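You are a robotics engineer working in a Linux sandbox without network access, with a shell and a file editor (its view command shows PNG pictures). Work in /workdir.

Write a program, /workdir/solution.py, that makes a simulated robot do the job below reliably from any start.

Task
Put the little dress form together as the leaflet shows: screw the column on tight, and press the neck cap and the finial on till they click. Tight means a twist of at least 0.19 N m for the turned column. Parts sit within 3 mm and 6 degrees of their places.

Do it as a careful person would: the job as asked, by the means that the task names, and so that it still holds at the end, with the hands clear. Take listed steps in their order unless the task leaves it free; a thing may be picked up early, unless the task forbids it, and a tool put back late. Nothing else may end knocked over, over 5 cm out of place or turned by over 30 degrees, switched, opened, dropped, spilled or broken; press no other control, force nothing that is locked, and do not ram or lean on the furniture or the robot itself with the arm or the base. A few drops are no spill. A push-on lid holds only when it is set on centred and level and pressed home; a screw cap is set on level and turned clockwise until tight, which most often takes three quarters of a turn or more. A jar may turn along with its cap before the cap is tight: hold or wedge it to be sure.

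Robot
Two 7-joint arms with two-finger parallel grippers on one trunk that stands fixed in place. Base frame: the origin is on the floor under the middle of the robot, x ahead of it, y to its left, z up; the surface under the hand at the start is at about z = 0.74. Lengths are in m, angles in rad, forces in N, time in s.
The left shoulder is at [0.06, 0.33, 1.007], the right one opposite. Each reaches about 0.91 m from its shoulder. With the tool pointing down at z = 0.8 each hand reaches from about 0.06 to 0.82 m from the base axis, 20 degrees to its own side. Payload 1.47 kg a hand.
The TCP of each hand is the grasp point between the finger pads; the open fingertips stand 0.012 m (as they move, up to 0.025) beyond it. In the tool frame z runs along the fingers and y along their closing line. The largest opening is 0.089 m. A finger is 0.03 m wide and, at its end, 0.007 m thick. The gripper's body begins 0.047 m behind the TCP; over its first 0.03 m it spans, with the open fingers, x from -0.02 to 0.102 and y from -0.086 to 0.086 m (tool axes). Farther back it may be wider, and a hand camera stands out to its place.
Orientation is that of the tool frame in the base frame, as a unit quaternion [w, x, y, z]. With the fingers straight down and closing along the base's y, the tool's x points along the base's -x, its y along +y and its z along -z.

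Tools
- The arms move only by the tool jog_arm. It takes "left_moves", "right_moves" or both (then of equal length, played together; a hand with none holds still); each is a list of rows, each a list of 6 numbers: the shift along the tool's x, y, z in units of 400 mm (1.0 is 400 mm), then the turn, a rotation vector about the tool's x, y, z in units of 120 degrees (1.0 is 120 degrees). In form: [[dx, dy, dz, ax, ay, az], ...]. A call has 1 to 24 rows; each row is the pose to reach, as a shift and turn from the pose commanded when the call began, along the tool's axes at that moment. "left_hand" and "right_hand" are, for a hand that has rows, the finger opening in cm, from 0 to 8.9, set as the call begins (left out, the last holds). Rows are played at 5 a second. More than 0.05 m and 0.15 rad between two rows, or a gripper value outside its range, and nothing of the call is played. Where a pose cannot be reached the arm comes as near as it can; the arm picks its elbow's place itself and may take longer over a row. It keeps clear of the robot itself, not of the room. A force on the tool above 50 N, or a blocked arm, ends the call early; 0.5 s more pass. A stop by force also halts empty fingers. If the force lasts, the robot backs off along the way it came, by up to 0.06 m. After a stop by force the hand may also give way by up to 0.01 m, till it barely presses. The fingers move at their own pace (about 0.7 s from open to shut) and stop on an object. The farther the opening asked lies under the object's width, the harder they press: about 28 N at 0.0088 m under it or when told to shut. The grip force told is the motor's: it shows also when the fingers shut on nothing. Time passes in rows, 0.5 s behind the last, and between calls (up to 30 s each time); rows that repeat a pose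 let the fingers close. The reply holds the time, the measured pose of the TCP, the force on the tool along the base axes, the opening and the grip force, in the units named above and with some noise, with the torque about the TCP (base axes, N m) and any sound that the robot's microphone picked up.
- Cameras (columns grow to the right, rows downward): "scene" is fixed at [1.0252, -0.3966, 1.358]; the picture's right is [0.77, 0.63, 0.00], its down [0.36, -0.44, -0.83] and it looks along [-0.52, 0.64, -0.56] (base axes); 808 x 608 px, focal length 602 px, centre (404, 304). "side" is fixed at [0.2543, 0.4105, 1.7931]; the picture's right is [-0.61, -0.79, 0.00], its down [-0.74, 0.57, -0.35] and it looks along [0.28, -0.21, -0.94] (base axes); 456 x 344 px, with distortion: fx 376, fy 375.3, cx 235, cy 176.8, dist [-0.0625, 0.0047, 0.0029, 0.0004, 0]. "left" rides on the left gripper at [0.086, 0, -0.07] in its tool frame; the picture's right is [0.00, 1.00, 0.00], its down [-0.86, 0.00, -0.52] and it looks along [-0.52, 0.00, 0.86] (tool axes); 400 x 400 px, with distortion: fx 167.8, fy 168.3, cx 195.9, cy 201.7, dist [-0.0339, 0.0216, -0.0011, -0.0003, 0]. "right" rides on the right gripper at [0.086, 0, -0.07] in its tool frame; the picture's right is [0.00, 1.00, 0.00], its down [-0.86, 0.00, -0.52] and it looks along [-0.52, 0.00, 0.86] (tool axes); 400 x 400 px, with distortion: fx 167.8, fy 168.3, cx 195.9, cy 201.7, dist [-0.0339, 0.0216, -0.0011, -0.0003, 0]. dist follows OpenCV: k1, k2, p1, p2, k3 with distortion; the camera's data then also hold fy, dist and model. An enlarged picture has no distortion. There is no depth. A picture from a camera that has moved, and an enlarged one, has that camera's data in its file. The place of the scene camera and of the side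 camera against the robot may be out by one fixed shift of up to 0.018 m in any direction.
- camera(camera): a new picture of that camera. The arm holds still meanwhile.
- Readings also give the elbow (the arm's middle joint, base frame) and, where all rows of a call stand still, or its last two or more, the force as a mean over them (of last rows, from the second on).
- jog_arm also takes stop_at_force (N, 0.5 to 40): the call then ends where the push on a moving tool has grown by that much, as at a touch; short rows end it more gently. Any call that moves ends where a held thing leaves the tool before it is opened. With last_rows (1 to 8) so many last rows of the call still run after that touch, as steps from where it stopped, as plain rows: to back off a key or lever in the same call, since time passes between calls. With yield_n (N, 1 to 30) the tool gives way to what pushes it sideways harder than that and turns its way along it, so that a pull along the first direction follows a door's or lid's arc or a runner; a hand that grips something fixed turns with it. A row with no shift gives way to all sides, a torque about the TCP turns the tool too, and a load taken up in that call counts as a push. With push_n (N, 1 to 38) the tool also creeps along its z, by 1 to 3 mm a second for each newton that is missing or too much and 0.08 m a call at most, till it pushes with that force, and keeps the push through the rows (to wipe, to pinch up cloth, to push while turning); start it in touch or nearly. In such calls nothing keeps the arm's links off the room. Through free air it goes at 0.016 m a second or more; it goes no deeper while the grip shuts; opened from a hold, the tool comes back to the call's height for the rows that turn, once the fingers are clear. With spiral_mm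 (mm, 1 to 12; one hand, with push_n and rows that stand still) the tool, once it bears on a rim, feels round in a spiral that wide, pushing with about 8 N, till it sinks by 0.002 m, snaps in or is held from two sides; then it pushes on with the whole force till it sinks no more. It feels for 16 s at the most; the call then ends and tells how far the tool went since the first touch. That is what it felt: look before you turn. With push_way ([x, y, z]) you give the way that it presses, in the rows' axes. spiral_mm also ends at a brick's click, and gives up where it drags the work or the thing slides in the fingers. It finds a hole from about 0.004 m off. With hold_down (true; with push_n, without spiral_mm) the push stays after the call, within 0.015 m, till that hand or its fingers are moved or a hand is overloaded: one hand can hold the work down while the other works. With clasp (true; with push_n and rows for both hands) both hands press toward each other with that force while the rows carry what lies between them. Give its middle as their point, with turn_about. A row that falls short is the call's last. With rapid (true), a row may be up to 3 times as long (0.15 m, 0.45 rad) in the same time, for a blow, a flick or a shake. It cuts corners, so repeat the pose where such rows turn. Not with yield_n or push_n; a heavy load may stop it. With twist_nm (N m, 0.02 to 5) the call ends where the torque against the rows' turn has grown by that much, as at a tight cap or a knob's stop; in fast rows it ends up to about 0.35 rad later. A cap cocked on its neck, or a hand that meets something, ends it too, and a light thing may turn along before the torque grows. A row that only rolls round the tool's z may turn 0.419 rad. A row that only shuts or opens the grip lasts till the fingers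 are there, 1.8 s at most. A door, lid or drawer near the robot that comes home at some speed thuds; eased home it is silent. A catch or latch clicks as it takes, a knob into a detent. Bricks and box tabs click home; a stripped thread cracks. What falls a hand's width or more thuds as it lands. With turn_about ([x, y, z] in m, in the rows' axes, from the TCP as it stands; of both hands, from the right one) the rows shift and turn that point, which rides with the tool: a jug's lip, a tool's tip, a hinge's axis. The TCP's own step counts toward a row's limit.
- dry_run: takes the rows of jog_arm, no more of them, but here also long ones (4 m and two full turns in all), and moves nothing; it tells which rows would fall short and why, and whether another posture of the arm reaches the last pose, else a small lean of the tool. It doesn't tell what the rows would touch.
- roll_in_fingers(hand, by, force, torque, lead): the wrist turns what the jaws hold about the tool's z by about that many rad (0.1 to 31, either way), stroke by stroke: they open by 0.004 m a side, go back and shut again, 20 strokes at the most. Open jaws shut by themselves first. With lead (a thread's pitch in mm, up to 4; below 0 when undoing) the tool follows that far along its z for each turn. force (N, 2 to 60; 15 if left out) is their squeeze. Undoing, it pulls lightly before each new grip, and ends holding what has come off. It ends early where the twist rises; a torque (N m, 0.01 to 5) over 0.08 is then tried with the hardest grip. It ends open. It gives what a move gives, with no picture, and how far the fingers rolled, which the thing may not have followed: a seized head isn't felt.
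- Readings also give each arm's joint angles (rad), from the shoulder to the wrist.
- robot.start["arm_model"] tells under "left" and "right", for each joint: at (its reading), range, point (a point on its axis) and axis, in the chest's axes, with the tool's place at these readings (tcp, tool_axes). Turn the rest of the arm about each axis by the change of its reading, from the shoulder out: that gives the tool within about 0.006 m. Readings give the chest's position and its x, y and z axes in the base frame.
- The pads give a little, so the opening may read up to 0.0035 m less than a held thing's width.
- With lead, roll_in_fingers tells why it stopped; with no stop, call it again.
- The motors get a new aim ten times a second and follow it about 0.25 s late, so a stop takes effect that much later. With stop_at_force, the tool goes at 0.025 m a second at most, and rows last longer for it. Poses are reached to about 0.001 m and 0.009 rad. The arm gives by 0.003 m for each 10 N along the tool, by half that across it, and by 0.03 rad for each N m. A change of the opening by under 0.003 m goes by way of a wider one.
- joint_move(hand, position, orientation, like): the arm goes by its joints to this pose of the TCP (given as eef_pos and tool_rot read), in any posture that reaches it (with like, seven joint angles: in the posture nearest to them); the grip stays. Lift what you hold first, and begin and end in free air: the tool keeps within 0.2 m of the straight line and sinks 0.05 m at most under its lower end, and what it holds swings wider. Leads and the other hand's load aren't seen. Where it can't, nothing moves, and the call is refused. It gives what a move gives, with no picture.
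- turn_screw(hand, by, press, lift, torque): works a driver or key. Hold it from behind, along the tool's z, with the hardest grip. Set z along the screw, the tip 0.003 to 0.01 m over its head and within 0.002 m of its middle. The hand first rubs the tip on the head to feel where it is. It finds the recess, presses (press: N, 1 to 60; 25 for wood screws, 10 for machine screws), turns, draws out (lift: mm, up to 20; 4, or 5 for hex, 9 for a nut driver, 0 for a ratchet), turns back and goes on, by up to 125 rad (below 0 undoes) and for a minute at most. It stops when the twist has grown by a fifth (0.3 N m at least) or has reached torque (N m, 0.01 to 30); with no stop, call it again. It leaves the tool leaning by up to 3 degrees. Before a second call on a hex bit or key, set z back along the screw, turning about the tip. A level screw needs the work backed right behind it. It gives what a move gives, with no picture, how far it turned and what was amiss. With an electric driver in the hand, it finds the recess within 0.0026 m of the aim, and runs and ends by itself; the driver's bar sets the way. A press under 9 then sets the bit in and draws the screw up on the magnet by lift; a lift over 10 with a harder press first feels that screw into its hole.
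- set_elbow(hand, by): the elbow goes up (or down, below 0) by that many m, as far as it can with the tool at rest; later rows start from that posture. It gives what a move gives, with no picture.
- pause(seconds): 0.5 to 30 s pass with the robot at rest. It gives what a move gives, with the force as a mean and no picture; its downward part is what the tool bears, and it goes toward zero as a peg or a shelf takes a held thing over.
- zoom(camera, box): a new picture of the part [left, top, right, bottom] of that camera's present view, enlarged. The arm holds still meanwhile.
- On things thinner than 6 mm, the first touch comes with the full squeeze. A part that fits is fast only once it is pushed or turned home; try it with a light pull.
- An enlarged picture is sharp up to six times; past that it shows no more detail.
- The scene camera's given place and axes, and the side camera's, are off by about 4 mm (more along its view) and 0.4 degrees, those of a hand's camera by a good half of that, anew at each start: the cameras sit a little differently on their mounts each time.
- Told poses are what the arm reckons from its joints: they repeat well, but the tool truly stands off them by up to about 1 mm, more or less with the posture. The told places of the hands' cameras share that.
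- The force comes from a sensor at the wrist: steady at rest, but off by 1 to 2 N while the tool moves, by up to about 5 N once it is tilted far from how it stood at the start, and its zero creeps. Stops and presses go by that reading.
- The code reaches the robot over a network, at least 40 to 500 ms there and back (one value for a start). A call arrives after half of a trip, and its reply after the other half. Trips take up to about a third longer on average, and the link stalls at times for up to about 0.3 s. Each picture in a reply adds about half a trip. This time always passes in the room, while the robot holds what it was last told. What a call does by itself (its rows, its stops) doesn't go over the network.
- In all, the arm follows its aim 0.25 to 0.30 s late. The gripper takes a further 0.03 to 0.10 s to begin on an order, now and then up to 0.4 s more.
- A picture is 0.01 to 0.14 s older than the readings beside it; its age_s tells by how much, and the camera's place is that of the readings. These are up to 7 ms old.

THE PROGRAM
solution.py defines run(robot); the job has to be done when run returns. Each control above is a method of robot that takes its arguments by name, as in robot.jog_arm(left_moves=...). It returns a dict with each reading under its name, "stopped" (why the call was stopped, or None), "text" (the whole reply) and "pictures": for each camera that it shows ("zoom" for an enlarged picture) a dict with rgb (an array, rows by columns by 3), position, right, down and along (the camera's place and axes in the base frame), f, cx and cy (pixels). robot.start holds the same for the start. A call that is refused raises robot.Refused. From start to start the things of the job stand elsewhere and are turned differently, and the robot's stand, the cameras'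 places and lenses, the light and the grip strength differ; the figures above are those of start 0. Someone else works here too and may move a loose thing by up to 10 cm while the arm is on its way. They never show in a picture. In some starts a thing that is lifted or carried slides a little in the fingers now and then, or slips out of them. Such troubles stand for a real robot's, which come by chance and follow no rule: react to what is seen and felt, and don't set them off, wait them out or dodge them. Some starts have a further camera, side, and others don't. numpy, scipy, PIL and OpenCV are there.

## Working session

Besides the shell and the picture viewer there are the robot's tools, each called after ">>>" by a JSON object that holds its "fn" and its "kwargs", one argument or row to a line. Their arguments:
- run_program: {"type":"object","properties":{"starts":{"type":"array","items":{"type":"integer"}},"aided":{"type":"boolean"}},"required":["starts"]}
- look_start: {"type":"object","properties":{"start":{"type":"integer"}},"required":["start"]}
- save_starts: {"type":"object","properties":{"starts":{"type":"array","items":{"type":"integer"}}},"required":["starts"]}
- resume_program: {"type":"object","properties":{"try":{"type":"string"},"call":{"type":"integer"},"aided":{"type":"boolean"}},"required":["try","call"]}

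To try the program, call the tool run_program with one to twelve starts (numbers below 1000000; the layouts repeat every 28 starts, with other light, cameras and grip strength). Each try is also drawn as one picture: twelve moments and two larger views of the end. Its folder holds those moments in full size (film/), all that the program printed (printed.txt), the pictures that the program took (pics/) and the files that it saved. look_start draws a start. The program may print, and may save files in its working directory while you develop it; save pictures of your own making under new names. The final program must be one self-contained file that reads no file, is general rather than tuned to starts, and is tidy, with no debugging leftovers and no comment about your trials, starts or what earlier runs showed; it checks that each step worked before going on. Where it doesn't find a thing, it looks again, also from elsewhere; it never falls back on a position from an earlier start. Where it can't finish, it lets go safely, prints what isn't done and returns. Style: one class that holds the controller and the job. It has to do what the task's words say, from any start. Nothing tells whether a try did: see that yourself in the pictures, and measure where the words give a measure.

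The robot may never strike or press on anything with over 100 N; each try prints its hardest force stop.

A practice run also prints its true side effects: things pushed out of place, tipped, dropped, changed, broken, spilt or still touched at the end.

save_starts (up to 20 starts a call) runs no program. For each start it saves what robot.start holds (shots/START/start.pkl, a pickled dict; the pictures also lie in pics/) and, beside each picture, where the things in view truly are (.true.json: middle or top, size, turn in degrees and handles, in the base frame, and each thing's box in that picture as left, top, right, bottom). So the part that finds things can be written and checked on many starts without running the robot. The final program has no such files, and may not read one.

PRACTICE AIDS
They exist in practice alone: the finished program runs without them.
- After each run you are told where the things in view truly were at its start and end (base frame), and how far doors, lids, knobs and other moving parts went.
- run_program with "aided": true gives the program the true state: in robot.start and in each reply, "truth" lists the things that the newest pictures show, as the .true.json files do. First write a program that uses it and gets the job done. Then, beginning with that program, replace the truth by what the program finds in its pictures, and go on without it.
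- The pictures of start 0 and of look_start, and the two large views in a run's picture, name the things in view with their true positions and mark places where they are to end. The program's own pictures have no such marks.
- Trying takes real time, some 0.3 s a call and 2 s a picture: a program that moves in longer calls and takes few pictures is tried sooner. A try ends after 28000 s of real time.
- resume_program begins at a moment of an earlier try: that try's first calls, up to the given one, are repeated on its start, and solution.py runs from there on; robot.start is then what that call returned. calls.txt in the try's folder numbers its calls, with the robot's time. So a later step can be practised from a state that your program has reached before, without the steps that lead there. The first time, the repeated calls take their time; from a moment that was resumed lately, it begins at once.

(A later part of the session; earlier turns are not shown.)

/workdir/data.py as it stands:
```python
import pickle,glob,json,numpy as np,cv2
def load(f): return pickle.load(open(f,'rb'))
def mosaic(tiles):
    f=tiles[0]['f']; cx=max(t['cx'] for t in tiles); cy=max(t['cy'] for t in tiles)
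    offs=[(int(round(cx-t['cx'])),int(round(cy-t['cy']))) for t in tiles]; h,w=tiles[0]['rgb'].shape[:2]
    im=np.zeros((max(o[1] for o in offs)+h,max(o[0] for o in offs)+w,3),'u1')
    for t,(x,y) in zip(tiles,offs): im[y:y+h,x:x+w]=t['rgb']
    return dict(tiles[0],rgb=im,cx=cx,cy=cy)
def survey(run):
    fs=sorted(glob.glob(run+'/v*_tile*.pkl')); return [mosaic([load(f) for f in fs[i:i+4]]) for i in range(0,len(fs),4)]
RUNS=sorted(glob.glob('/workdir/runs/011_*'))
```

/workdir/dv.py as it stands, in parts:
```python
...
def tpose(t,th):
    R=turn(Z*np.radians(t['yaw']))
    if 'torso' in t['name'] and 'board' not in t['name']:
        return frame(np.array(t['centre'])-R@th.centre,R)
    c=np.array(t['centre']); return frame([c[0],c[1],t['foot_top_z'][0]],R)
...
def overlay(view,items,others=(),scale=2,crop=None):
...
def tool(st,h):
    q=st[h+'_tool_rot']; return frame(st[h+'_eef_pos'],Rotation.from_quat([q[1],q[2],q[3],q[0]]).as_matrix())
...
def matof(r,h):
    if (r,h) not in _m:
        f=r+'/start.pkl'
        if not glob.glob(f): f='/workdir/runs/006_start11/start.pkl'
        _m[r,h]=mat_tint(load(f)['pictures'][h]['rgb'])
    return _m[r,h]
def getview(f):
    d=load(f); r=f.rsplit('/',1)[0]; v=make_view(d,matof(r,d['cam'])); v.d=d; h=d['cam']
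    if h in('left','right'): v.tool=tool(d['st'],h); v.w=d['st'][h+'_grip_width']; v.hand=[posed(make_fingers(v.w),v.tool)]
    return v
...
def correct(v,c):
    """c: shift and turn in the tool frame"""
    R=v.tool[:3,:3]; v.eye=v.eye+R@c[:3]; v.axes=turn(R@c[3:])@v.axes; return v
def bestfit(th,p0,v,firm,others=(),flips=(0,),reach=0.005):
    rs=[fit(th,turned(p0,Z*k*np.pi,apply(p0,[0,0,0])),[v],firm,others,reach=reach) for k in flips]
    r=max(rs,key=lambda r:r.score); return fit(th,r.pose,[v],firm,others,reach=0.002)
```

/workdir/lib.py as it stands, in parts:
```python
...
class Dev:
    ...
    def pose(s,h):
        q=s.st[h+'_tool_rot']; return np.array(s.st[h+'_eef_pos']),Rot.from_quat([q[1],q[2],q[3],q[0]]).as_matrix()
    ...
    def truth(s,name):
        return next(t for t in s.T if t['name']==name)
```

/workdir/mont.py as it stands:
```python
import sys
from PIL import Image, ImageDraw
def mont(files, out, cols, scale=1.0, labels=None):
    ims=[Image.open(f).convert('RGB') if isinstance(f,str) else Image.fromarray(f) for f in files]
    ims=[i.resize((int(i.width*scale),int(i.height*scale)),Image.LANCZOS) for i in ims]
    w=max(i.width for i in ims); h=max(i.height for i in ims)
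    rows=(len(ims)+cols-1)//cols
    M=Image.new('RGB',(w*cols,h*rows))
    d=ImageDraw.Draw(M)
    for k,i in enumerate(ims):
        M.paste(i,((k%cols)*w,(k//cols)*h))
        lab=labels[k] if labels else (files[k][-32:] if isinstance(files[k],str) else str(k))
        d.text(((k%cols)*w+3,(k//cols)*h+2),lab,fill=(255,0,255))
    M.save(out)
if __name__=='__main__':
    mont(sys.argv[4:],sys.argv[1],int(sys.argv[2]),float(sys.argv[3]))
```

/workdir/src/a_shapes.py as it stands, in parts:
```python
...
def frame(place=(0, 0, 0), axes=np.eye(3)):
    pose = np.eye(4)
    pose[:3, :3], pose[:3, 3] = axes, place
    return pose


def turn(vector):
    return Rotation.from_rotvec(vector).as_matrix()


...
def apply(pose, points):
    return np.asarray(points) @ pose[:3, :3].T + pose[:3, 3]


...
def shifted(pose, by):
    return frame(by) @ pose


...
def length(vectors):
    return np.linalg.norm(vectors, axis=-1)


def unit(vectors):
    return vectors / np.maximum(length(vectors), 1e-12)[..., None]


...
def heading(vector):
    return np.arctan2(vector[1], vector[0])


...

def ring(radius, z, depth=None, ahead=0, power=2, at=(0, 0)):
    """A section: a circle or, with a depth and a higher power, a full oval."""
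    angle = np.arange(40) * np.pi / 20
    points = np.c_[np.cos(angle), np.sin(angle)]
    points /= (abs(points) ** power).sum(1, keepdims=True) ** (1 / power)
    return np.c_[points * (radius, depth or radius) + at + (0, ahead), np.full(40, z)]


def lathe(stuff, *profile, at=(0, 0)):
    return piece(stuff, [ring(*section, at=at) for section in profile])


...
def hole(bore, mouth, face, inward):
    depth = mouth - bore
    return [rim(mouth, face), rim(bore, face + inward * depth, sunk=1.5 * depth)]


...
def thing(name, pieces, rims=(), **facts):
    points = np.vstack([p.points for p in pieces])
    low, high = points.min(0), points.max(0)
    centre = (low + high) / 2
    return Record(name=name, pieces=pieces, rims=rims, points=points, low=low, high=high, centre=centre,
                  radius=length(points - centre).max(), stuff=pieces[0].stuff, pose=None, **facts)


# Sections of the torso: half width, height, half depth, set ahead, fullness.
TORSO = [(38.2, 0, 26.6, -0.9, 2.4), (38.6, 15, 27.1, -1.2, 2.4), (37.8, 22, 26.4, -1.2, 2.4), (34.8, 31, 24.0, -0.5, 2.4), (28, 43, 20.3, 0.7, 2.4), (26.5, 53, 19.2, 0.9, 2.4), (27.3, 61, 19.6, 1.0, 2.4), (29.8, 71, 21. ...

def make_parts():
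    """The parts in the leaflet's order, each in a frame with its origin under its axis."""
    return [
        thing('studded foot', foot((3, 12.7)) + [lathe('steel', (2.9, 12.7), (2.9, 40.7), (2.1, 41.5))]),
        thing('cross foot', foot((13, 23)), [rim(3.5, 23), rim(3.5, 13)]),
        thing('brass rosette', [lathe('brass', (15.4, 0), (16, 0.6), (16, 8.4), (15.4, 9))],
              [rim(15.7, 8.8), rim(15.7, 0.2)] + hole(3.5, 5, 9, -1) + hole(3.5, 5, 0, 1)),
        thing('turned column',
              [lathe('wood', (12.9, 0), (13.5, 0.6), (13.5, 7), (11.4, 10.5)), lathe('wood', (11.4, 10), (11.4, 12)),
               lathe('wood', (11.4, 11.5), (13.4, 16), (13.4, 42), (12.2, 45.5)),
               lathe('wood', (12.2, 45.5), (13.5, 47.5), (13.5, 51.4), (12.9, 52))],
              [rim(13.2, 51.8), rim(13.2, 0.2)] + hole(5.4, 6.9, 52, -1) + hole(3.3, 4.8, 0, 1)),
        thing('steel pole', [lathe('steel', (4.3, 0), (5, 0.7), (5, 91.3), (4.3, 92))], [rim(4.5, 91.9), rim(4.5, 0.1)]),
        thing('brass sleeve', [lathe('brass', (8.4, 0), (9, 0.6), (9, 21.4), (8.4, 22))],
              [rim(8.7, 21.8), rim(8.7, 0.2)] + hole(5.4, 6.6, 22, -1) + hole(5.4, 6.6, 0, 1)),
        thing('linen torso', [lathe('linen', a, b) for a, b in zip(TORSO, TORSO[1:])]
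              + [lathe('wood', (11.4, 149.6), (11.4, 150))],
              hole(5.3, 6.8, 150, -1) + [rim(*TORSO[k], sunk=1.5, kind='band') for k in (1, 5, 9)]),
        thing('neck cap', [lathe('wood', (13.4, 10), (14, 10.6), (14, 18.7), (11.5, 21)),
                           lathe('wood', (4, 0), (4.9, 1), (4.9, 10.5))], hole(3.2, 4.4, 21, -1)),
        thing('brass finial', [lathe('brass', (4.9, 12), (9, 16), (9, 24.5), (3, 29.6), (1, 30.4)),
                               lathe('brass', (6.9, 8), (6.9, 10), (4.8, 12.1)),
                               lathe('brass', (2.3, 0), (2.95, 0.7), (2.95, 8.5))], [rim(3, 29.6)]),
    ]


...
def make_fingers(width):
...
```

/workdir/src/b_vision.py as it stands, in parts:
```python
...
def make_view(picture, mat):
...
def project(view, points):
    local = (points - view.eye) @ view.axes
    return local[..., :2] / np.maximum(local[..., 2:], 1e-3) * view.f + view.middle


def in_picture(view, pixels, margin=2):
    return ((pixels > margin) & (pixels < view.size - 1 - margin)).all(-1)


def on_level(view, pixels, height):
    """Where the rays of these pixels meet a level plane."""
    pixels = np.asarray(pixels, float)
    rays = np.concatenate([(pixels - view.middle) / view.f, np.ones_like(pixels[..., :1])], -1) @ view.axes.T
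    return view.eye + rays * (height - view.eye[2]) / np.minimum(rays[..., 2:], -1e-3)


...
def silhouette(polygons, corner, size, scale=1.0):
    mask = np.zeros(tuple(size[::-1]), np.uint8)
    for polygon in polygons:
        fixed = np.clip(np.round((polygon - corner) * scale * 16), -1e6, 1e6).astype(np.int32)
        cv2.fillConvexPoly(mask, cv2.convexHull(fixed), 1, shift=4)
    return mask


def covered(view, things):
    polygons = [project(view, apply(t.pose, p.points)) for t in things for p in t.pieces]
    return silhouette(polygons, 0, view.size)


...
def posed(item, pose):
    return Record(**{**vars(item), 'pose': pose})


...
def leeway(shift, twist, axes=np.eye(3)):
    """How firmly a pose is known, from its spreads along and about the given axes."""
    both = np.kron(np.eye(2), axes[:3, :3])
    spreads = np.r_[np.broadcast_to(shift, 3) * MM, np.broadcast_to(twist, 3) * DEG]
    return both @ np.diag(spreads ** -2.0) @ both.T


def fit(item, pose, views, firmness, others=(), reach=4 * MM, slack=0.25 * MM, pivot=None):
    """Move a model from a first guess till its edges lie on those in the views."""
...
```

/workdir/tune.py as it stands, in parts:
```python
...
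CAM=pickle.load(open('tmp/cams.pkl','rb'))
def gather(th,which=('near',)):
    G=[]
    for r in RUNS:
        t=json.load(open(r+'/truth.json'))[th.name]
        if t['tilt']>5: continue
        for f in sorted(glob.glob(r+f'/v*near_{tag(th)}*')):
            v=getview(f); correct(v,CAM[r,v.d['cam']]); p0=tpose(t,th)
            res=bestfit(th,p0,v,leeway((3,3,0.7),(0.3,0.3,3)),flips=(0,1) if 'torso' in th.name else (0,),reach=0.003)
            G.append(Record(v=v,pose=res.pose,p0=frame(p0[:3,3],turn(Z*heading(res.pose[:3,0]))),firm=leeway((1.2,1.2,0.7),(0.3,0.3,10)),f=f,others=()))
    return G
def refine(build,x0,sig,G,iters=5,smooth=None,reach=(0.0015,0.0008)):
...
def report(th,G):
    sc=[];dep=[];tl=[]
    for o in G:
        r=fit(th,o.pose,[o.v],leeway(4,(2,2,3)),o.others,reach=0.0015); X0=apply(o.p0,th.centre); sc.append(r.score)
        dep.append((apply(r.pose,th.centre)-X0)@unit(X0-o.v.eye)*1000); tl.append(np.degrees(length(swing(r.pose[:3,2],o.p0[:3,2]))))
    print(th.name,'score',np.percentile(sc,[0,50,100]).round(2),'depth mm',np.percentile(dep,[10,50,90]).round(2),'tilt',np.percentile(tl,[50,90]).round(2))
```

View /workdir/tmp/m.png

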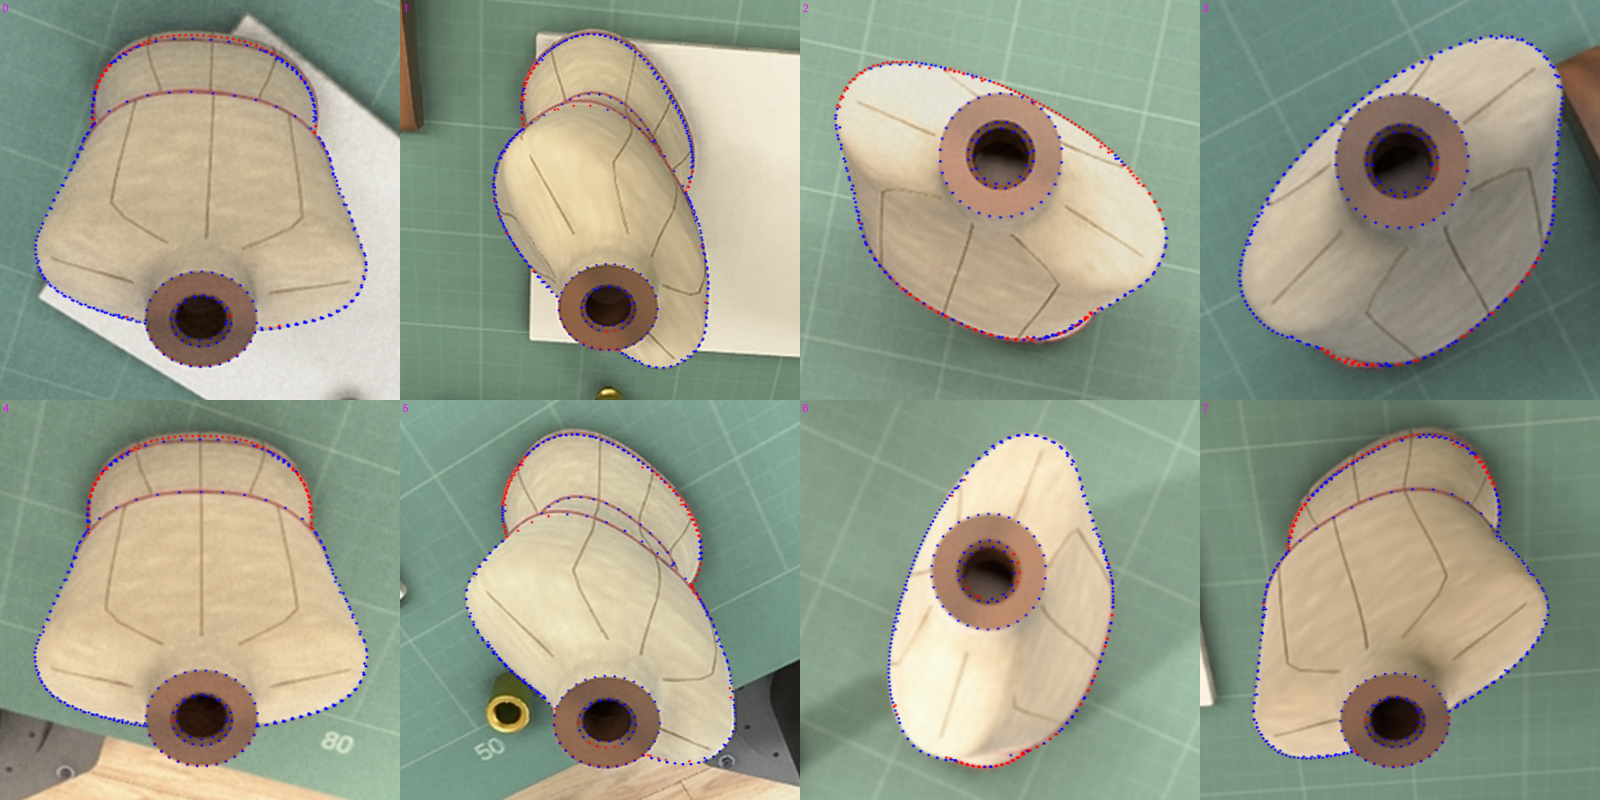

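View /workdir/tmp/a.png

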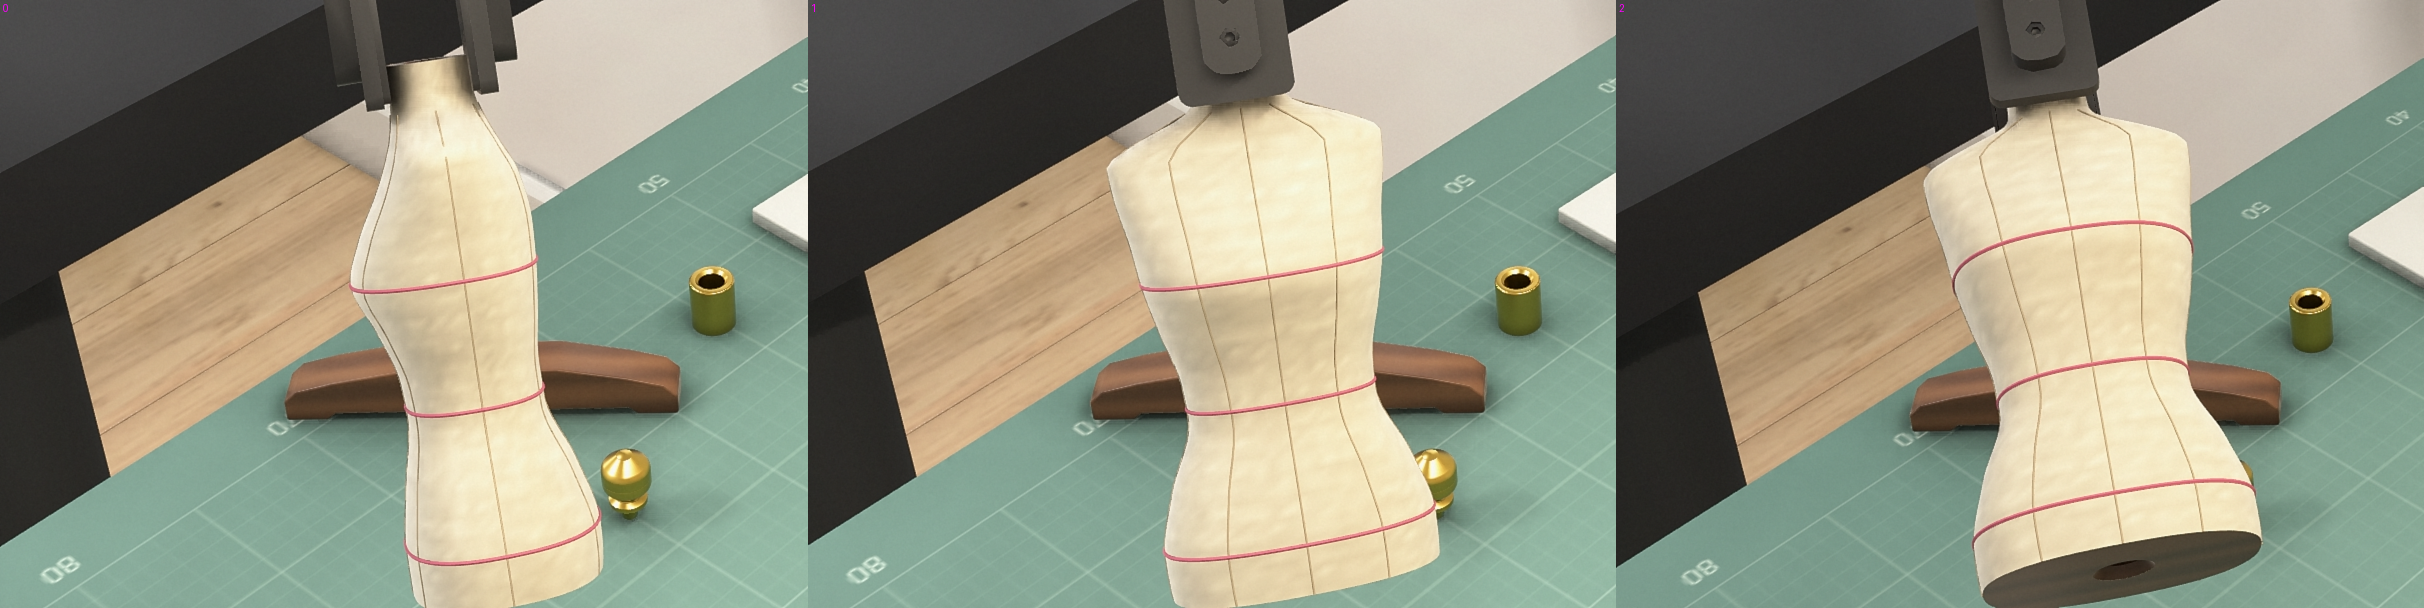

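```bash
cd /workdir && cat > t7.py <<'E'
from tune import *
import tune
th=make_parts()[6]; G=gather(th)
for f,(c,yaw,tl) in zip(sorted(glob.glob('runs/010_start0/v*lintor_side*')),[([0.577,-0.077,0.923],-35,31),([0.578,-0.077,0.924],55,31),([0.604,-0.094,0.956],55,60)]):
    v=getview(f); T=tool(v.d['st'],'right'); v.hand=[posed(make_fingers(0.023),T)]; best=None
    for k in (0,1):
        R=T[:3,:3]@turn(X*np.pi)@turn(Z*np.pi*k); p0=frame(np.array(c)-R@th.centre,R)
        r=fit(th,p0,[v],leeway(8,2),reach=0.012); r=fit(th,r.pose,[v],leeway(8,2),reach=0.003)
        if best is None or r.score>best.score: best=r; b0=p0
    print(best.score,(best.pose-b0)[:3,3].round(4))
    v.hand=[posed(make_fingers(0.023),shifted(T,(best.pose-b0)[:3,3]))]
    for _ in range(3): G.insert(0,Record(v=v,pose=best.pose,p0=best.pose,firm=leeway(5,1),f=f,others=()))
for r in RUNS:
    t=json.load(open(r+'/truth.json'))[th.name]
    if t['tilt']>5: continue
    for k,m in enumerate(survey(r)):
        h=m['cam']; v=make_view(m,matof(r,h)); v.tool=tool(m['st'],h); correct(v,CAM[r,h]); p0=tpose(t,th)
        if not in_picture(v,project(v,apply(p0,th.points)),5).all(): continue
        res=bestfit(th,p0,v,leeway((3,3,0.7),(0.3,0.3,3)),flips=(0,1),reach=0.005)
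        v.like={a:b for a,b in v.like.items() if a in('linen','wood')}
        G.append(Record(v=v,pose=res.pose,p0=frame(p0[:3,3],turn(Z*heading(res.pose[:3,0]))),firm=leeway((2.5,2.5,0.7),(0.3,0.3,10)),f=r,others=()))
print(len(G))
S=TORSO[:16]; zs=[s[1] for s in S]
def sections(x):
    a,b,c=x[:48].reshape(3,16); n=x[48]
    return [(a[i],zs[i],b[i],c[i],n if zs[i]<135 else 2) for i in range(16)]+[(x[49],141),(x[50],149.6)]
def build(x):
    T=sections(x)
    at=lambda z:tuple(np.interp(z,zs,[s[k] for s in T[:16]])+(x[56] if k in(0,2) else 0) for k in range(5))
    return thing('linen torso',[lathe('linen',a,b) for a,b in zip(T,T[1:])]+[lathe('wood',(x[50],149.6),(x[50],150))],
       [rim(x[51],150-x[52]+x[51],sunk=2.2),rim(x[52],150)]+[rim(*at(z),sunk=1.5,kind='band') for z in x[53:56]])
e0=edges_of
def e1(item,view,others):
    e=e0(item,view,others)
    if e is None: return e
    P=np.vstack([r.points*a+np.roll(r.points,1,0)*(1-a) for r in item.rims if r.kind=='band' for a in np.arange(6)/6]); P=apply(item.pose,P)
    d=length(project(view,e.spots)[:,None]-project(view,P)).min(1)*length(e.spots-view.eye)/view.f
    k=(e.stuff!='linen')|(d>0.0016); return Record(spots=e.spots[k],out=e.out[k],stuff=e.stuff[k],spacing=e.spacing,share=e.share)
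tune.edges_of=e1
x0=np.r_[[s[0] for s in S],[s[2] for s in S],[s[3] for s in S],2.4,11.5,11.4,5.3,6.3,15,53,91,0.3]
sig=np.r_[[1]*48,.3,.3,.3,.2,.2,2,2,2,.2]
D=np.diff(np.eye(16),axis=0)/0.3; sm=np.zeros((45,len(x0)))
for k in range(3): sm[15*k:15*k+15,16*k:16*k+16]=D
x,s=refine(build,x0,sig,G,8,sm)
print([tuple(round(float(v),1) for v in t) for t in sections(x)],x[48:].round(2)); report(build(x),G[9:31]); report(build(x),G[31:])
mont([overlay(o.v,[posed(build(x),o.pose)],crop=480) for o in G[:9:3]+G[9:13:2]+G[31:40:3]],'tmp/m.png',4)
E
time python t7.py
```

```text
0.12851455682140728 [-0.0079 -0.0082 -0.0045]
0.18577569634760183 [-0.0055  0.0017 -0.0108]
0.16674315586148253 [ 0.0133 -0.003   0.0022]
47
0 rms,w [0.485 0.64 ] step 0.6
1 rms,w [0.417 0.655] step 0.36
2 rms,w [0.411 0.658] step 0.3
3 rms,w [0.413 0.657] step 0.21
4 rms,w [0.415 0.66 ] step 0.24
5 rms,w [0.411 0.66 ] step 0.33
6 rms,w [0.337 0.615] step 0.37
7 rms,w [0.321 0.613] step 0.22
[(38.0, 0.0, 26.7, -1.3, 2.4), (38.1, 15.0, 27.2, -1.7, 2.4), (36.7, 22.0, 25.7, -2.6, 2.4), (34.0, 31.0, 22.8, -1.9, 2.4), (28.3, 43.0, 18.9, -0.8, 2.4), (26.4, 53.0, 18.7, 0.2, 2.4), (27.4, 61.0, 19.6, 0.6, 2.4), (29.1, 71.0, 22.0, 1.3, 2.4), (30.9, 81.0, 24.9, 2.8, 2.4), (33.5, 91.0, 25.9, 3.4, 2.4), (34.9, 99.0, 25.4, 1.8, 2.4), (37.3, 111.0, 22.1, -0.1, 2.4), (38.7, 123.0, 17.4, -0.8, 2.4), (37.8, 126.0, 15.7, -0.7, 2.4), (31.2, 130.0, 14.0, -0.9, 2.4), (13.1, 137.0, 11.3, -1.2, 2.0), (11.9, 141.0), (11.4, 149.6)] [ 2.42 11.91 11.44  5.17  5.39 14.4  53.17 90.47  0.55]
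linen torso score [0.42 0.57 0.63] depth mm [-2.2  -0.53  0.15] tilt [0.32 0.71]
linen torso score [0.48 0.6  0.66] depth mm [-3.58 -1.46 -0.28] tilt [0.37 0.92]
real	0m42.092s
user	0m46.788s
sys	0m0.624s
```

View /workdir/tmp/m.png

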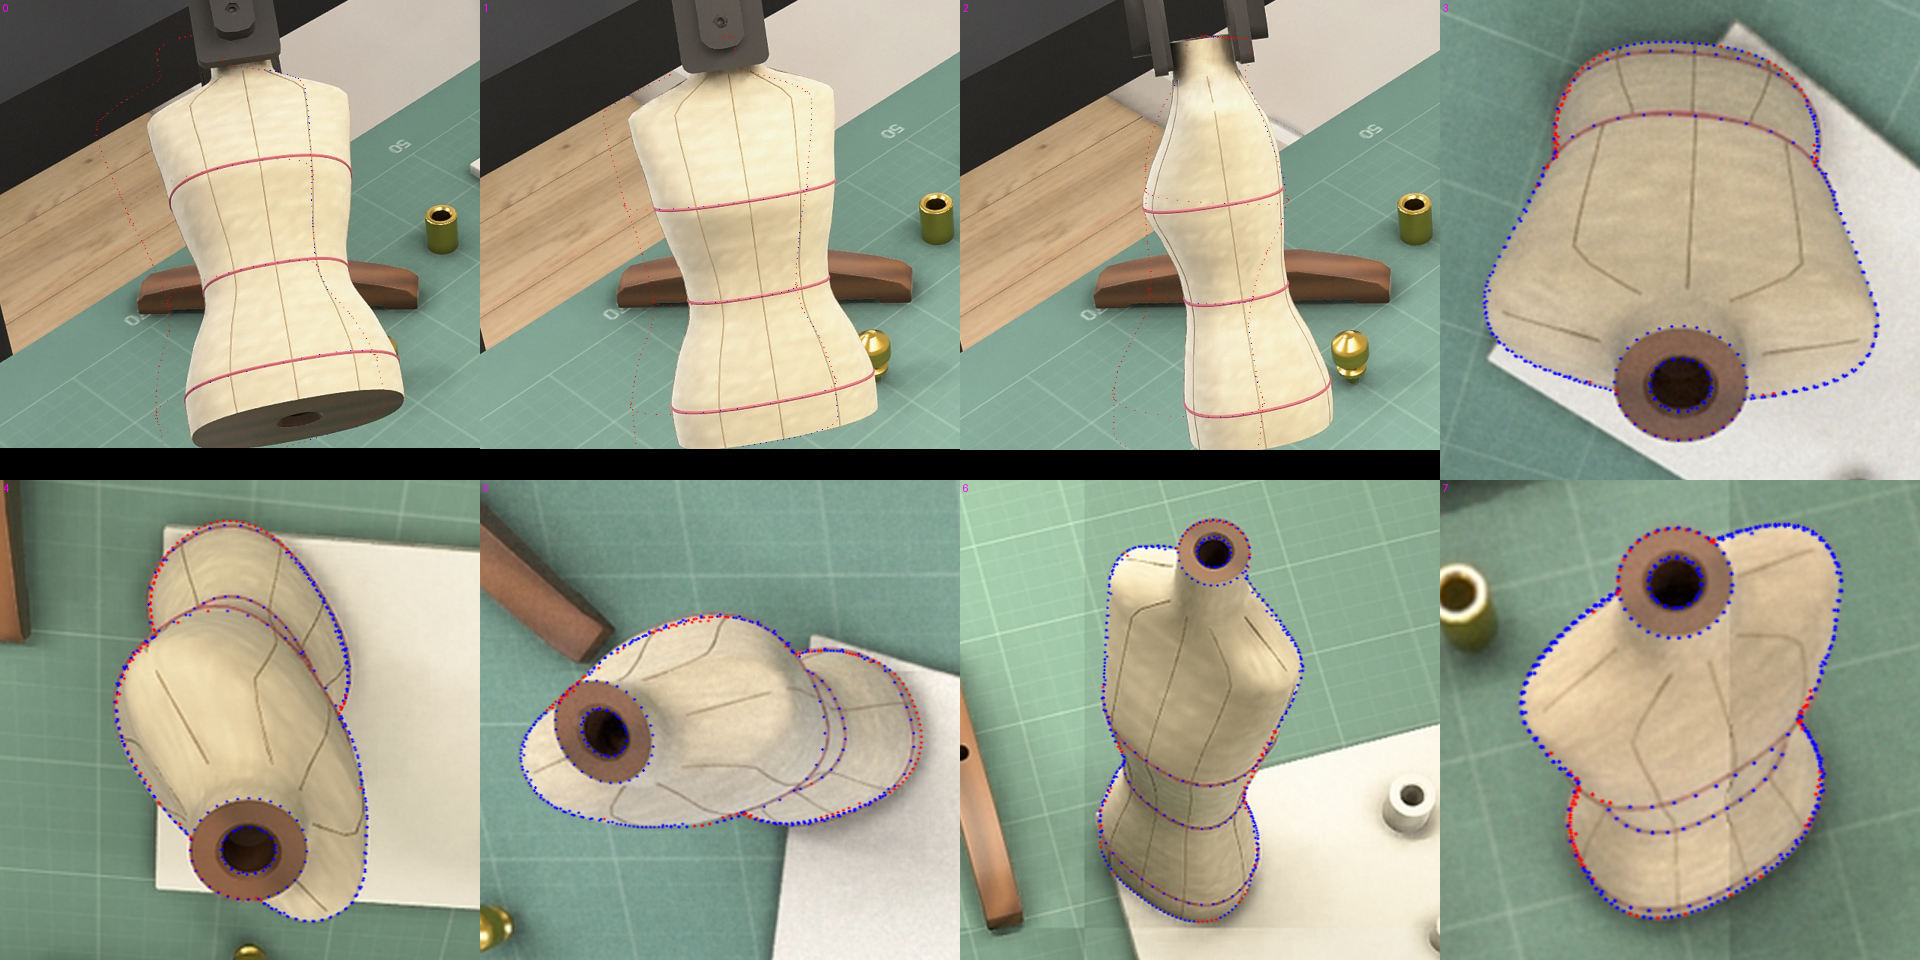

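```bash
cd /workdir && cat >> src/b_vision.py <<'E'


def match(item, poses, view, others, radius):
    """Slide each pose, on its level, to where its silhouette best covers the thing's material."""
    centre = apply(poses[0], item.centre)
    pixel = length(centre - view.eye) / view.f
    scale = min(1.0, pixel / max(0.7 * MM, item.radius / 50))
    half = (1.4 * (radius + item.radius) + 6 * MM) / pixel
    corner, size = project(view, centre) - half, np.full(2, int(2 * half * scale))
    window = np.c_[np.eye(2), -corner] * scale
    clear = cv2.warpAffine(1 - covered(view, [*others, *view.hand]), window, tuple(size)).astype(np.float32)
    like = cv2.warpAffine(view.like[item.stuff], window, tuple(size)) * clear
    reach, found = max(1, int(radius / pixel * scale)), []
    for pose in poses:
        mask = silhouette([project(view, apply(pose, p.points)) for p in item.pieces], corner, size, scale)
        mask = mask[reach:-reach, reach:-reach].astype(np.float32)
        border = cv2.dilate(mask, np.ones((9, 9))) - mask
        inside, shown, outside = (cv2.matchTemplate(image, template, cv2.TM_CCORR)
                                  for image, template in ((like, mask), (clear, mask), (like, border)))
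        overlap = inside / (0.8 * shown + 0.2 * mask.sum() + outside + 1)
        _, best, _, at = cv2.minMaxLoc(overlap)
        middle = apply(pose, item.centre)
        there = on_level(view, project(view, middle) + (np.array(at) - reach) / scale, middle[2])
        found.append(Record(pose=shifted(pose, there - middle), overlap=best))
    return sorted(found, key=lambda f: -f.overlap)
E
python - <<'E'
s=open('/workdir/t7.py').read()
s=s.replace("r=fit(th,p0,[v],leeway(8,2),reach=0.012); r=fit","m=match(th,[p0],v,(),0.03)[0]; c0=apply(p0,th.centre); c1=apply(m.pose,th.centre); print(m.overlap); p1=shifted(p0,v.eye+unit(c1-v.eye)*length(c0-v.eye)-c0); r=fit(th,p1,[v],leeway(8,2),reach=0.004); r=fit")
s=s.replace("5.3,6.3,15","5.25,6.2,15").replace(".3,.3,.3,.2,.2,2",".3,.05,.3,.005,.005,2")
open('/workdir/t7.py','w').write(s)
E
time python t7.py
```

```text
0.713231086730957
0.7315656542778015
0.4625420589839978 [ 0.0054  0.015  -0.0112]
0.7501912117004395
0.7522386312484741
0.44372046481844174 [ 0.0026  0.0164 -0.014 ]
0.7564635872840881
0.759442925453186
0.49386431906825806 [ 0.0025  0.0159 -0.0146]
47
0 rms,w [0.41  0.714] step 0.83
1 rms,w [0.334 0.727] step 0.52
2 rms,w [0.321 0.732] step 0.28
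3 rms,w [0.316 0.732] step 0.24
4 rms,w [0.321 0.73 ] step 0.21
5 rms,w [0.318 0.732] step 0.25
6 rms,w [0.262 0.697] step 0.23
7 rms,w [0.248 0.697] step 0.13
[(38.2, 0.0, 27.0, -1.3, 2.4), (38.5, 15.0, 27.5, -1.7, 2.4), (37.0, 22.0, 26.5, -1.4, 2.4), (34.1, 31.0, 24.2, -0.8, 2.4), (28.1, 43.0, 20.5, 0.4, 2.4), (26.5, 53.0, 19.3, 0.4, 2.4), (27.2, 61.0, 18.9, 0.0, 2.4), (29.7, 71.0, 20.8, 0.6, 2.4), (32.4, 81.0, 23.5, 1.9, 2.4), (33.9, 91.0, 26.3, 3.7, 2.4), (35.1, 99.0, 25.3, 1.9, 2.4), (37.5, 111.0, 21.8, -0.3, 2.4), (38.7, 123.0, 17.1, -0.8, 2.4), (37.5, 126.0, 15.5, -0.7, 2.4), (30.1, 130.0, 13.9, -0.9, 2.4), (12.4, 137.0, 11.8, -0.4, 2.0), (11.6, 141.0), (11.4, 149.6)] [ 2.41 11.59 11.44  5.25  6.19 14.07 53.07 90.02  0.31]
linen torso score [0.46 0.6  0.71] depth mm [-1.77 -0.77  0.2 ] tilt [0.31 0.5 ]
linen torso score [0.51 0.62 0.69] depth mm [-2.59 -0.85  0.35] tilt [0.27 0.44]
real	0m46.730s
user	0m48.313s
sys	0m0.608s
```

View /workdir/tmp/m.png

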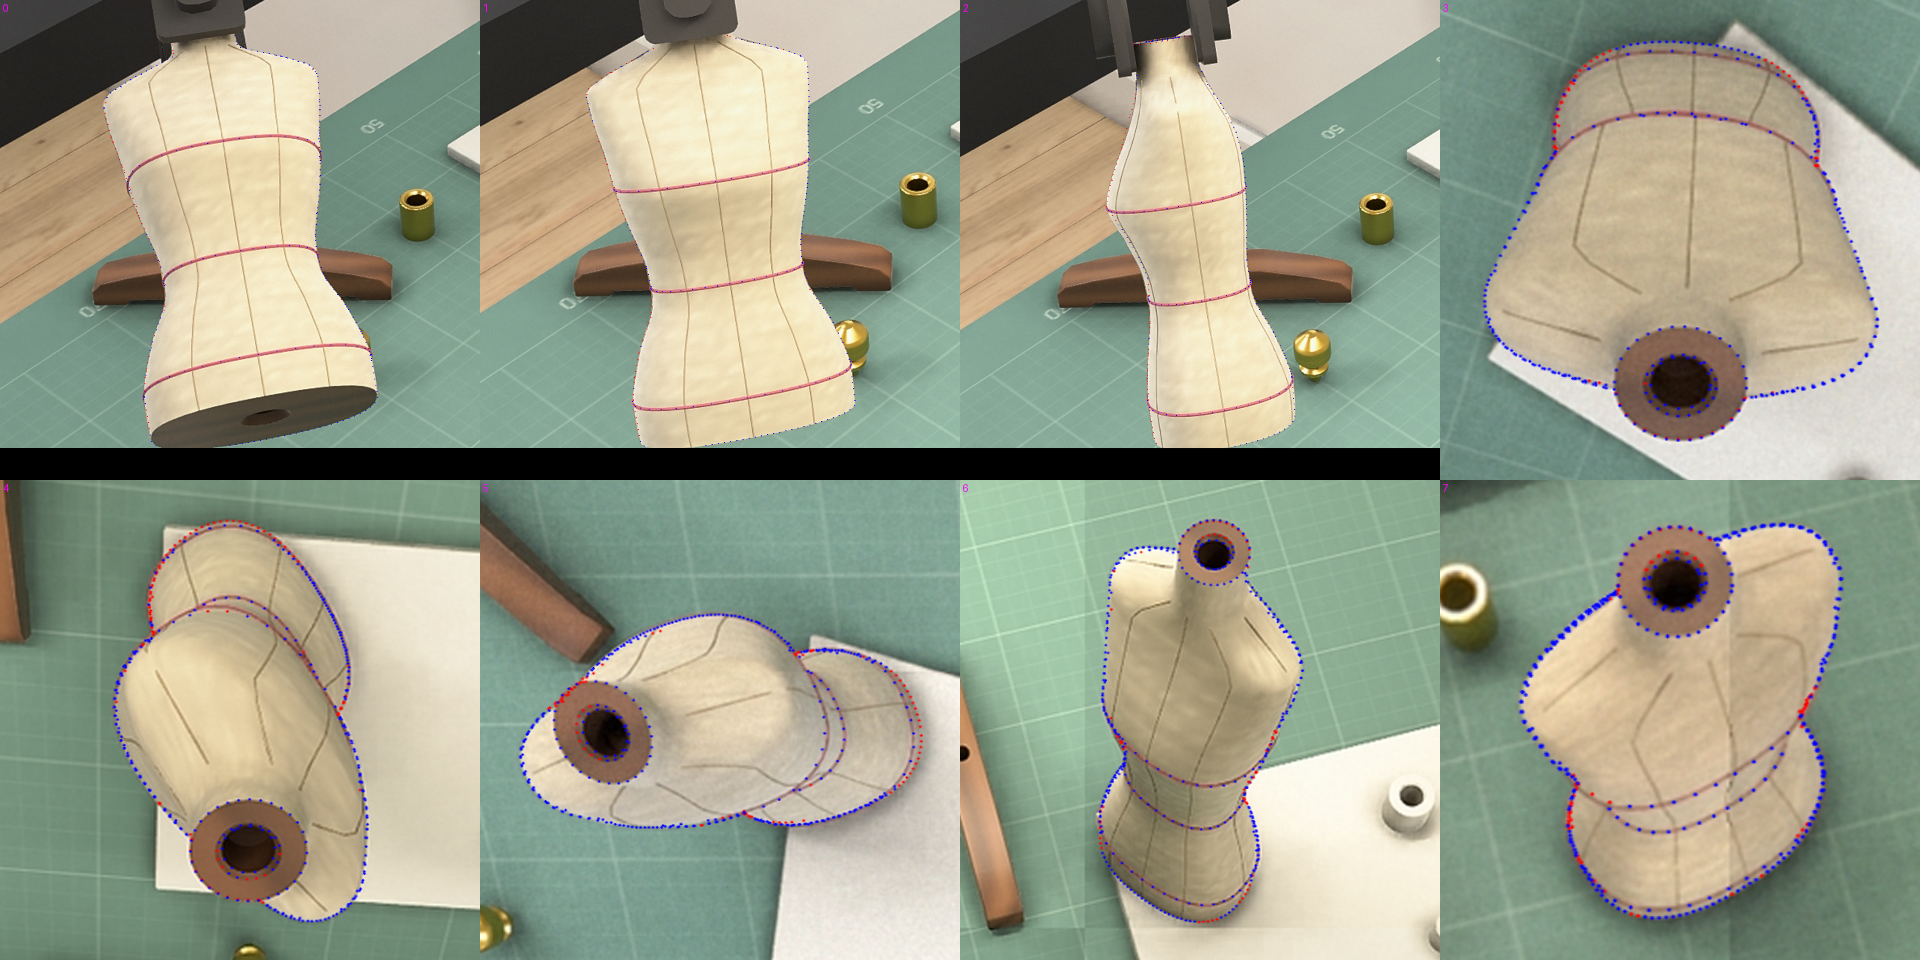

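```bash
cd /workdir && python - <<'E'
s=open('src/a_shapes.py').read()
old=s[s.index("# Sections of the torso"):s.index("def make_parts")]
new='''# Sections of the torso: half width, height, half depth, and how far each is set ahead.
TORSO = [(38.2, 0, 27, -1.3), (38.6, 14, 27.6, -1.7), (37, 22, 26.5, -1.4), (34.1, 31, 24.2, -0.8),
         (28.1, 43, 20.5, 0.4), (26.5, 53, 19.3, 0.4), (27.2, 61, 19, 0), (29.7, 71, 20.8, 0.6),
         (32.4, 81, 23.5, 1.9), (33.9, 90, 26.3, 3.7), (35.1, 99, 25.3, 1.9), (37.5, 111, 21.8, -0.3),
         (38.7, 123, 17.1, -0.8), (37.5, 126, 15.5, -0.7), (30.1, 130, 13.9, -0.9), (12.4, 137, 11.8, -0.4),
         (11.6, 141), (11.45, 149.6)]


'''
s=s.replace(old,new)
old=s[s.index("def ring("):s.index("def lathe(")]
new='''def ring(radius, z, depth=None, ahead=0, at=(0, 0)):
    """A section: a circle or, with a depth of its own, a full oval."""
    angle = np.arange(40) * np.pi / 20
    points = np.c_[np.cos(angle), np.sin(angle)]
    power = 2.4 if depth and radius > 1.2 * depth else 2
    points /= (abs(points) ** power).sum(1, keepdims=True) ** (1 / power)
    return np.c_[points * (radius, depth or radius) + at + (0, ahead), np.full(40, z)]


'''
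s=s.replace(old,new).replace("(11.4, 149.6), (11.4, 150)","(11.45, 149.6), (11.45, 150)").replace("hole(5.3, 6.8, 150, -1)","hole(5.25, 6.2, 150, -1)")
open('src/a_shapes.py','w').write(s)
E
cat > t8.py <<'E'
from dv import *
ims=[]
for pat in ('turcol_side','brafin_side','neccap_side','brasle_side'):
    for f in sorted(glob.glob(f'runs/010_*/v*{pat}*')): ims.append(load(f)['rgb'][:,100:708])
mont(ims,'tmp/a.png',4,0.75)
E
python t8.py
```

```text
(no output)
```

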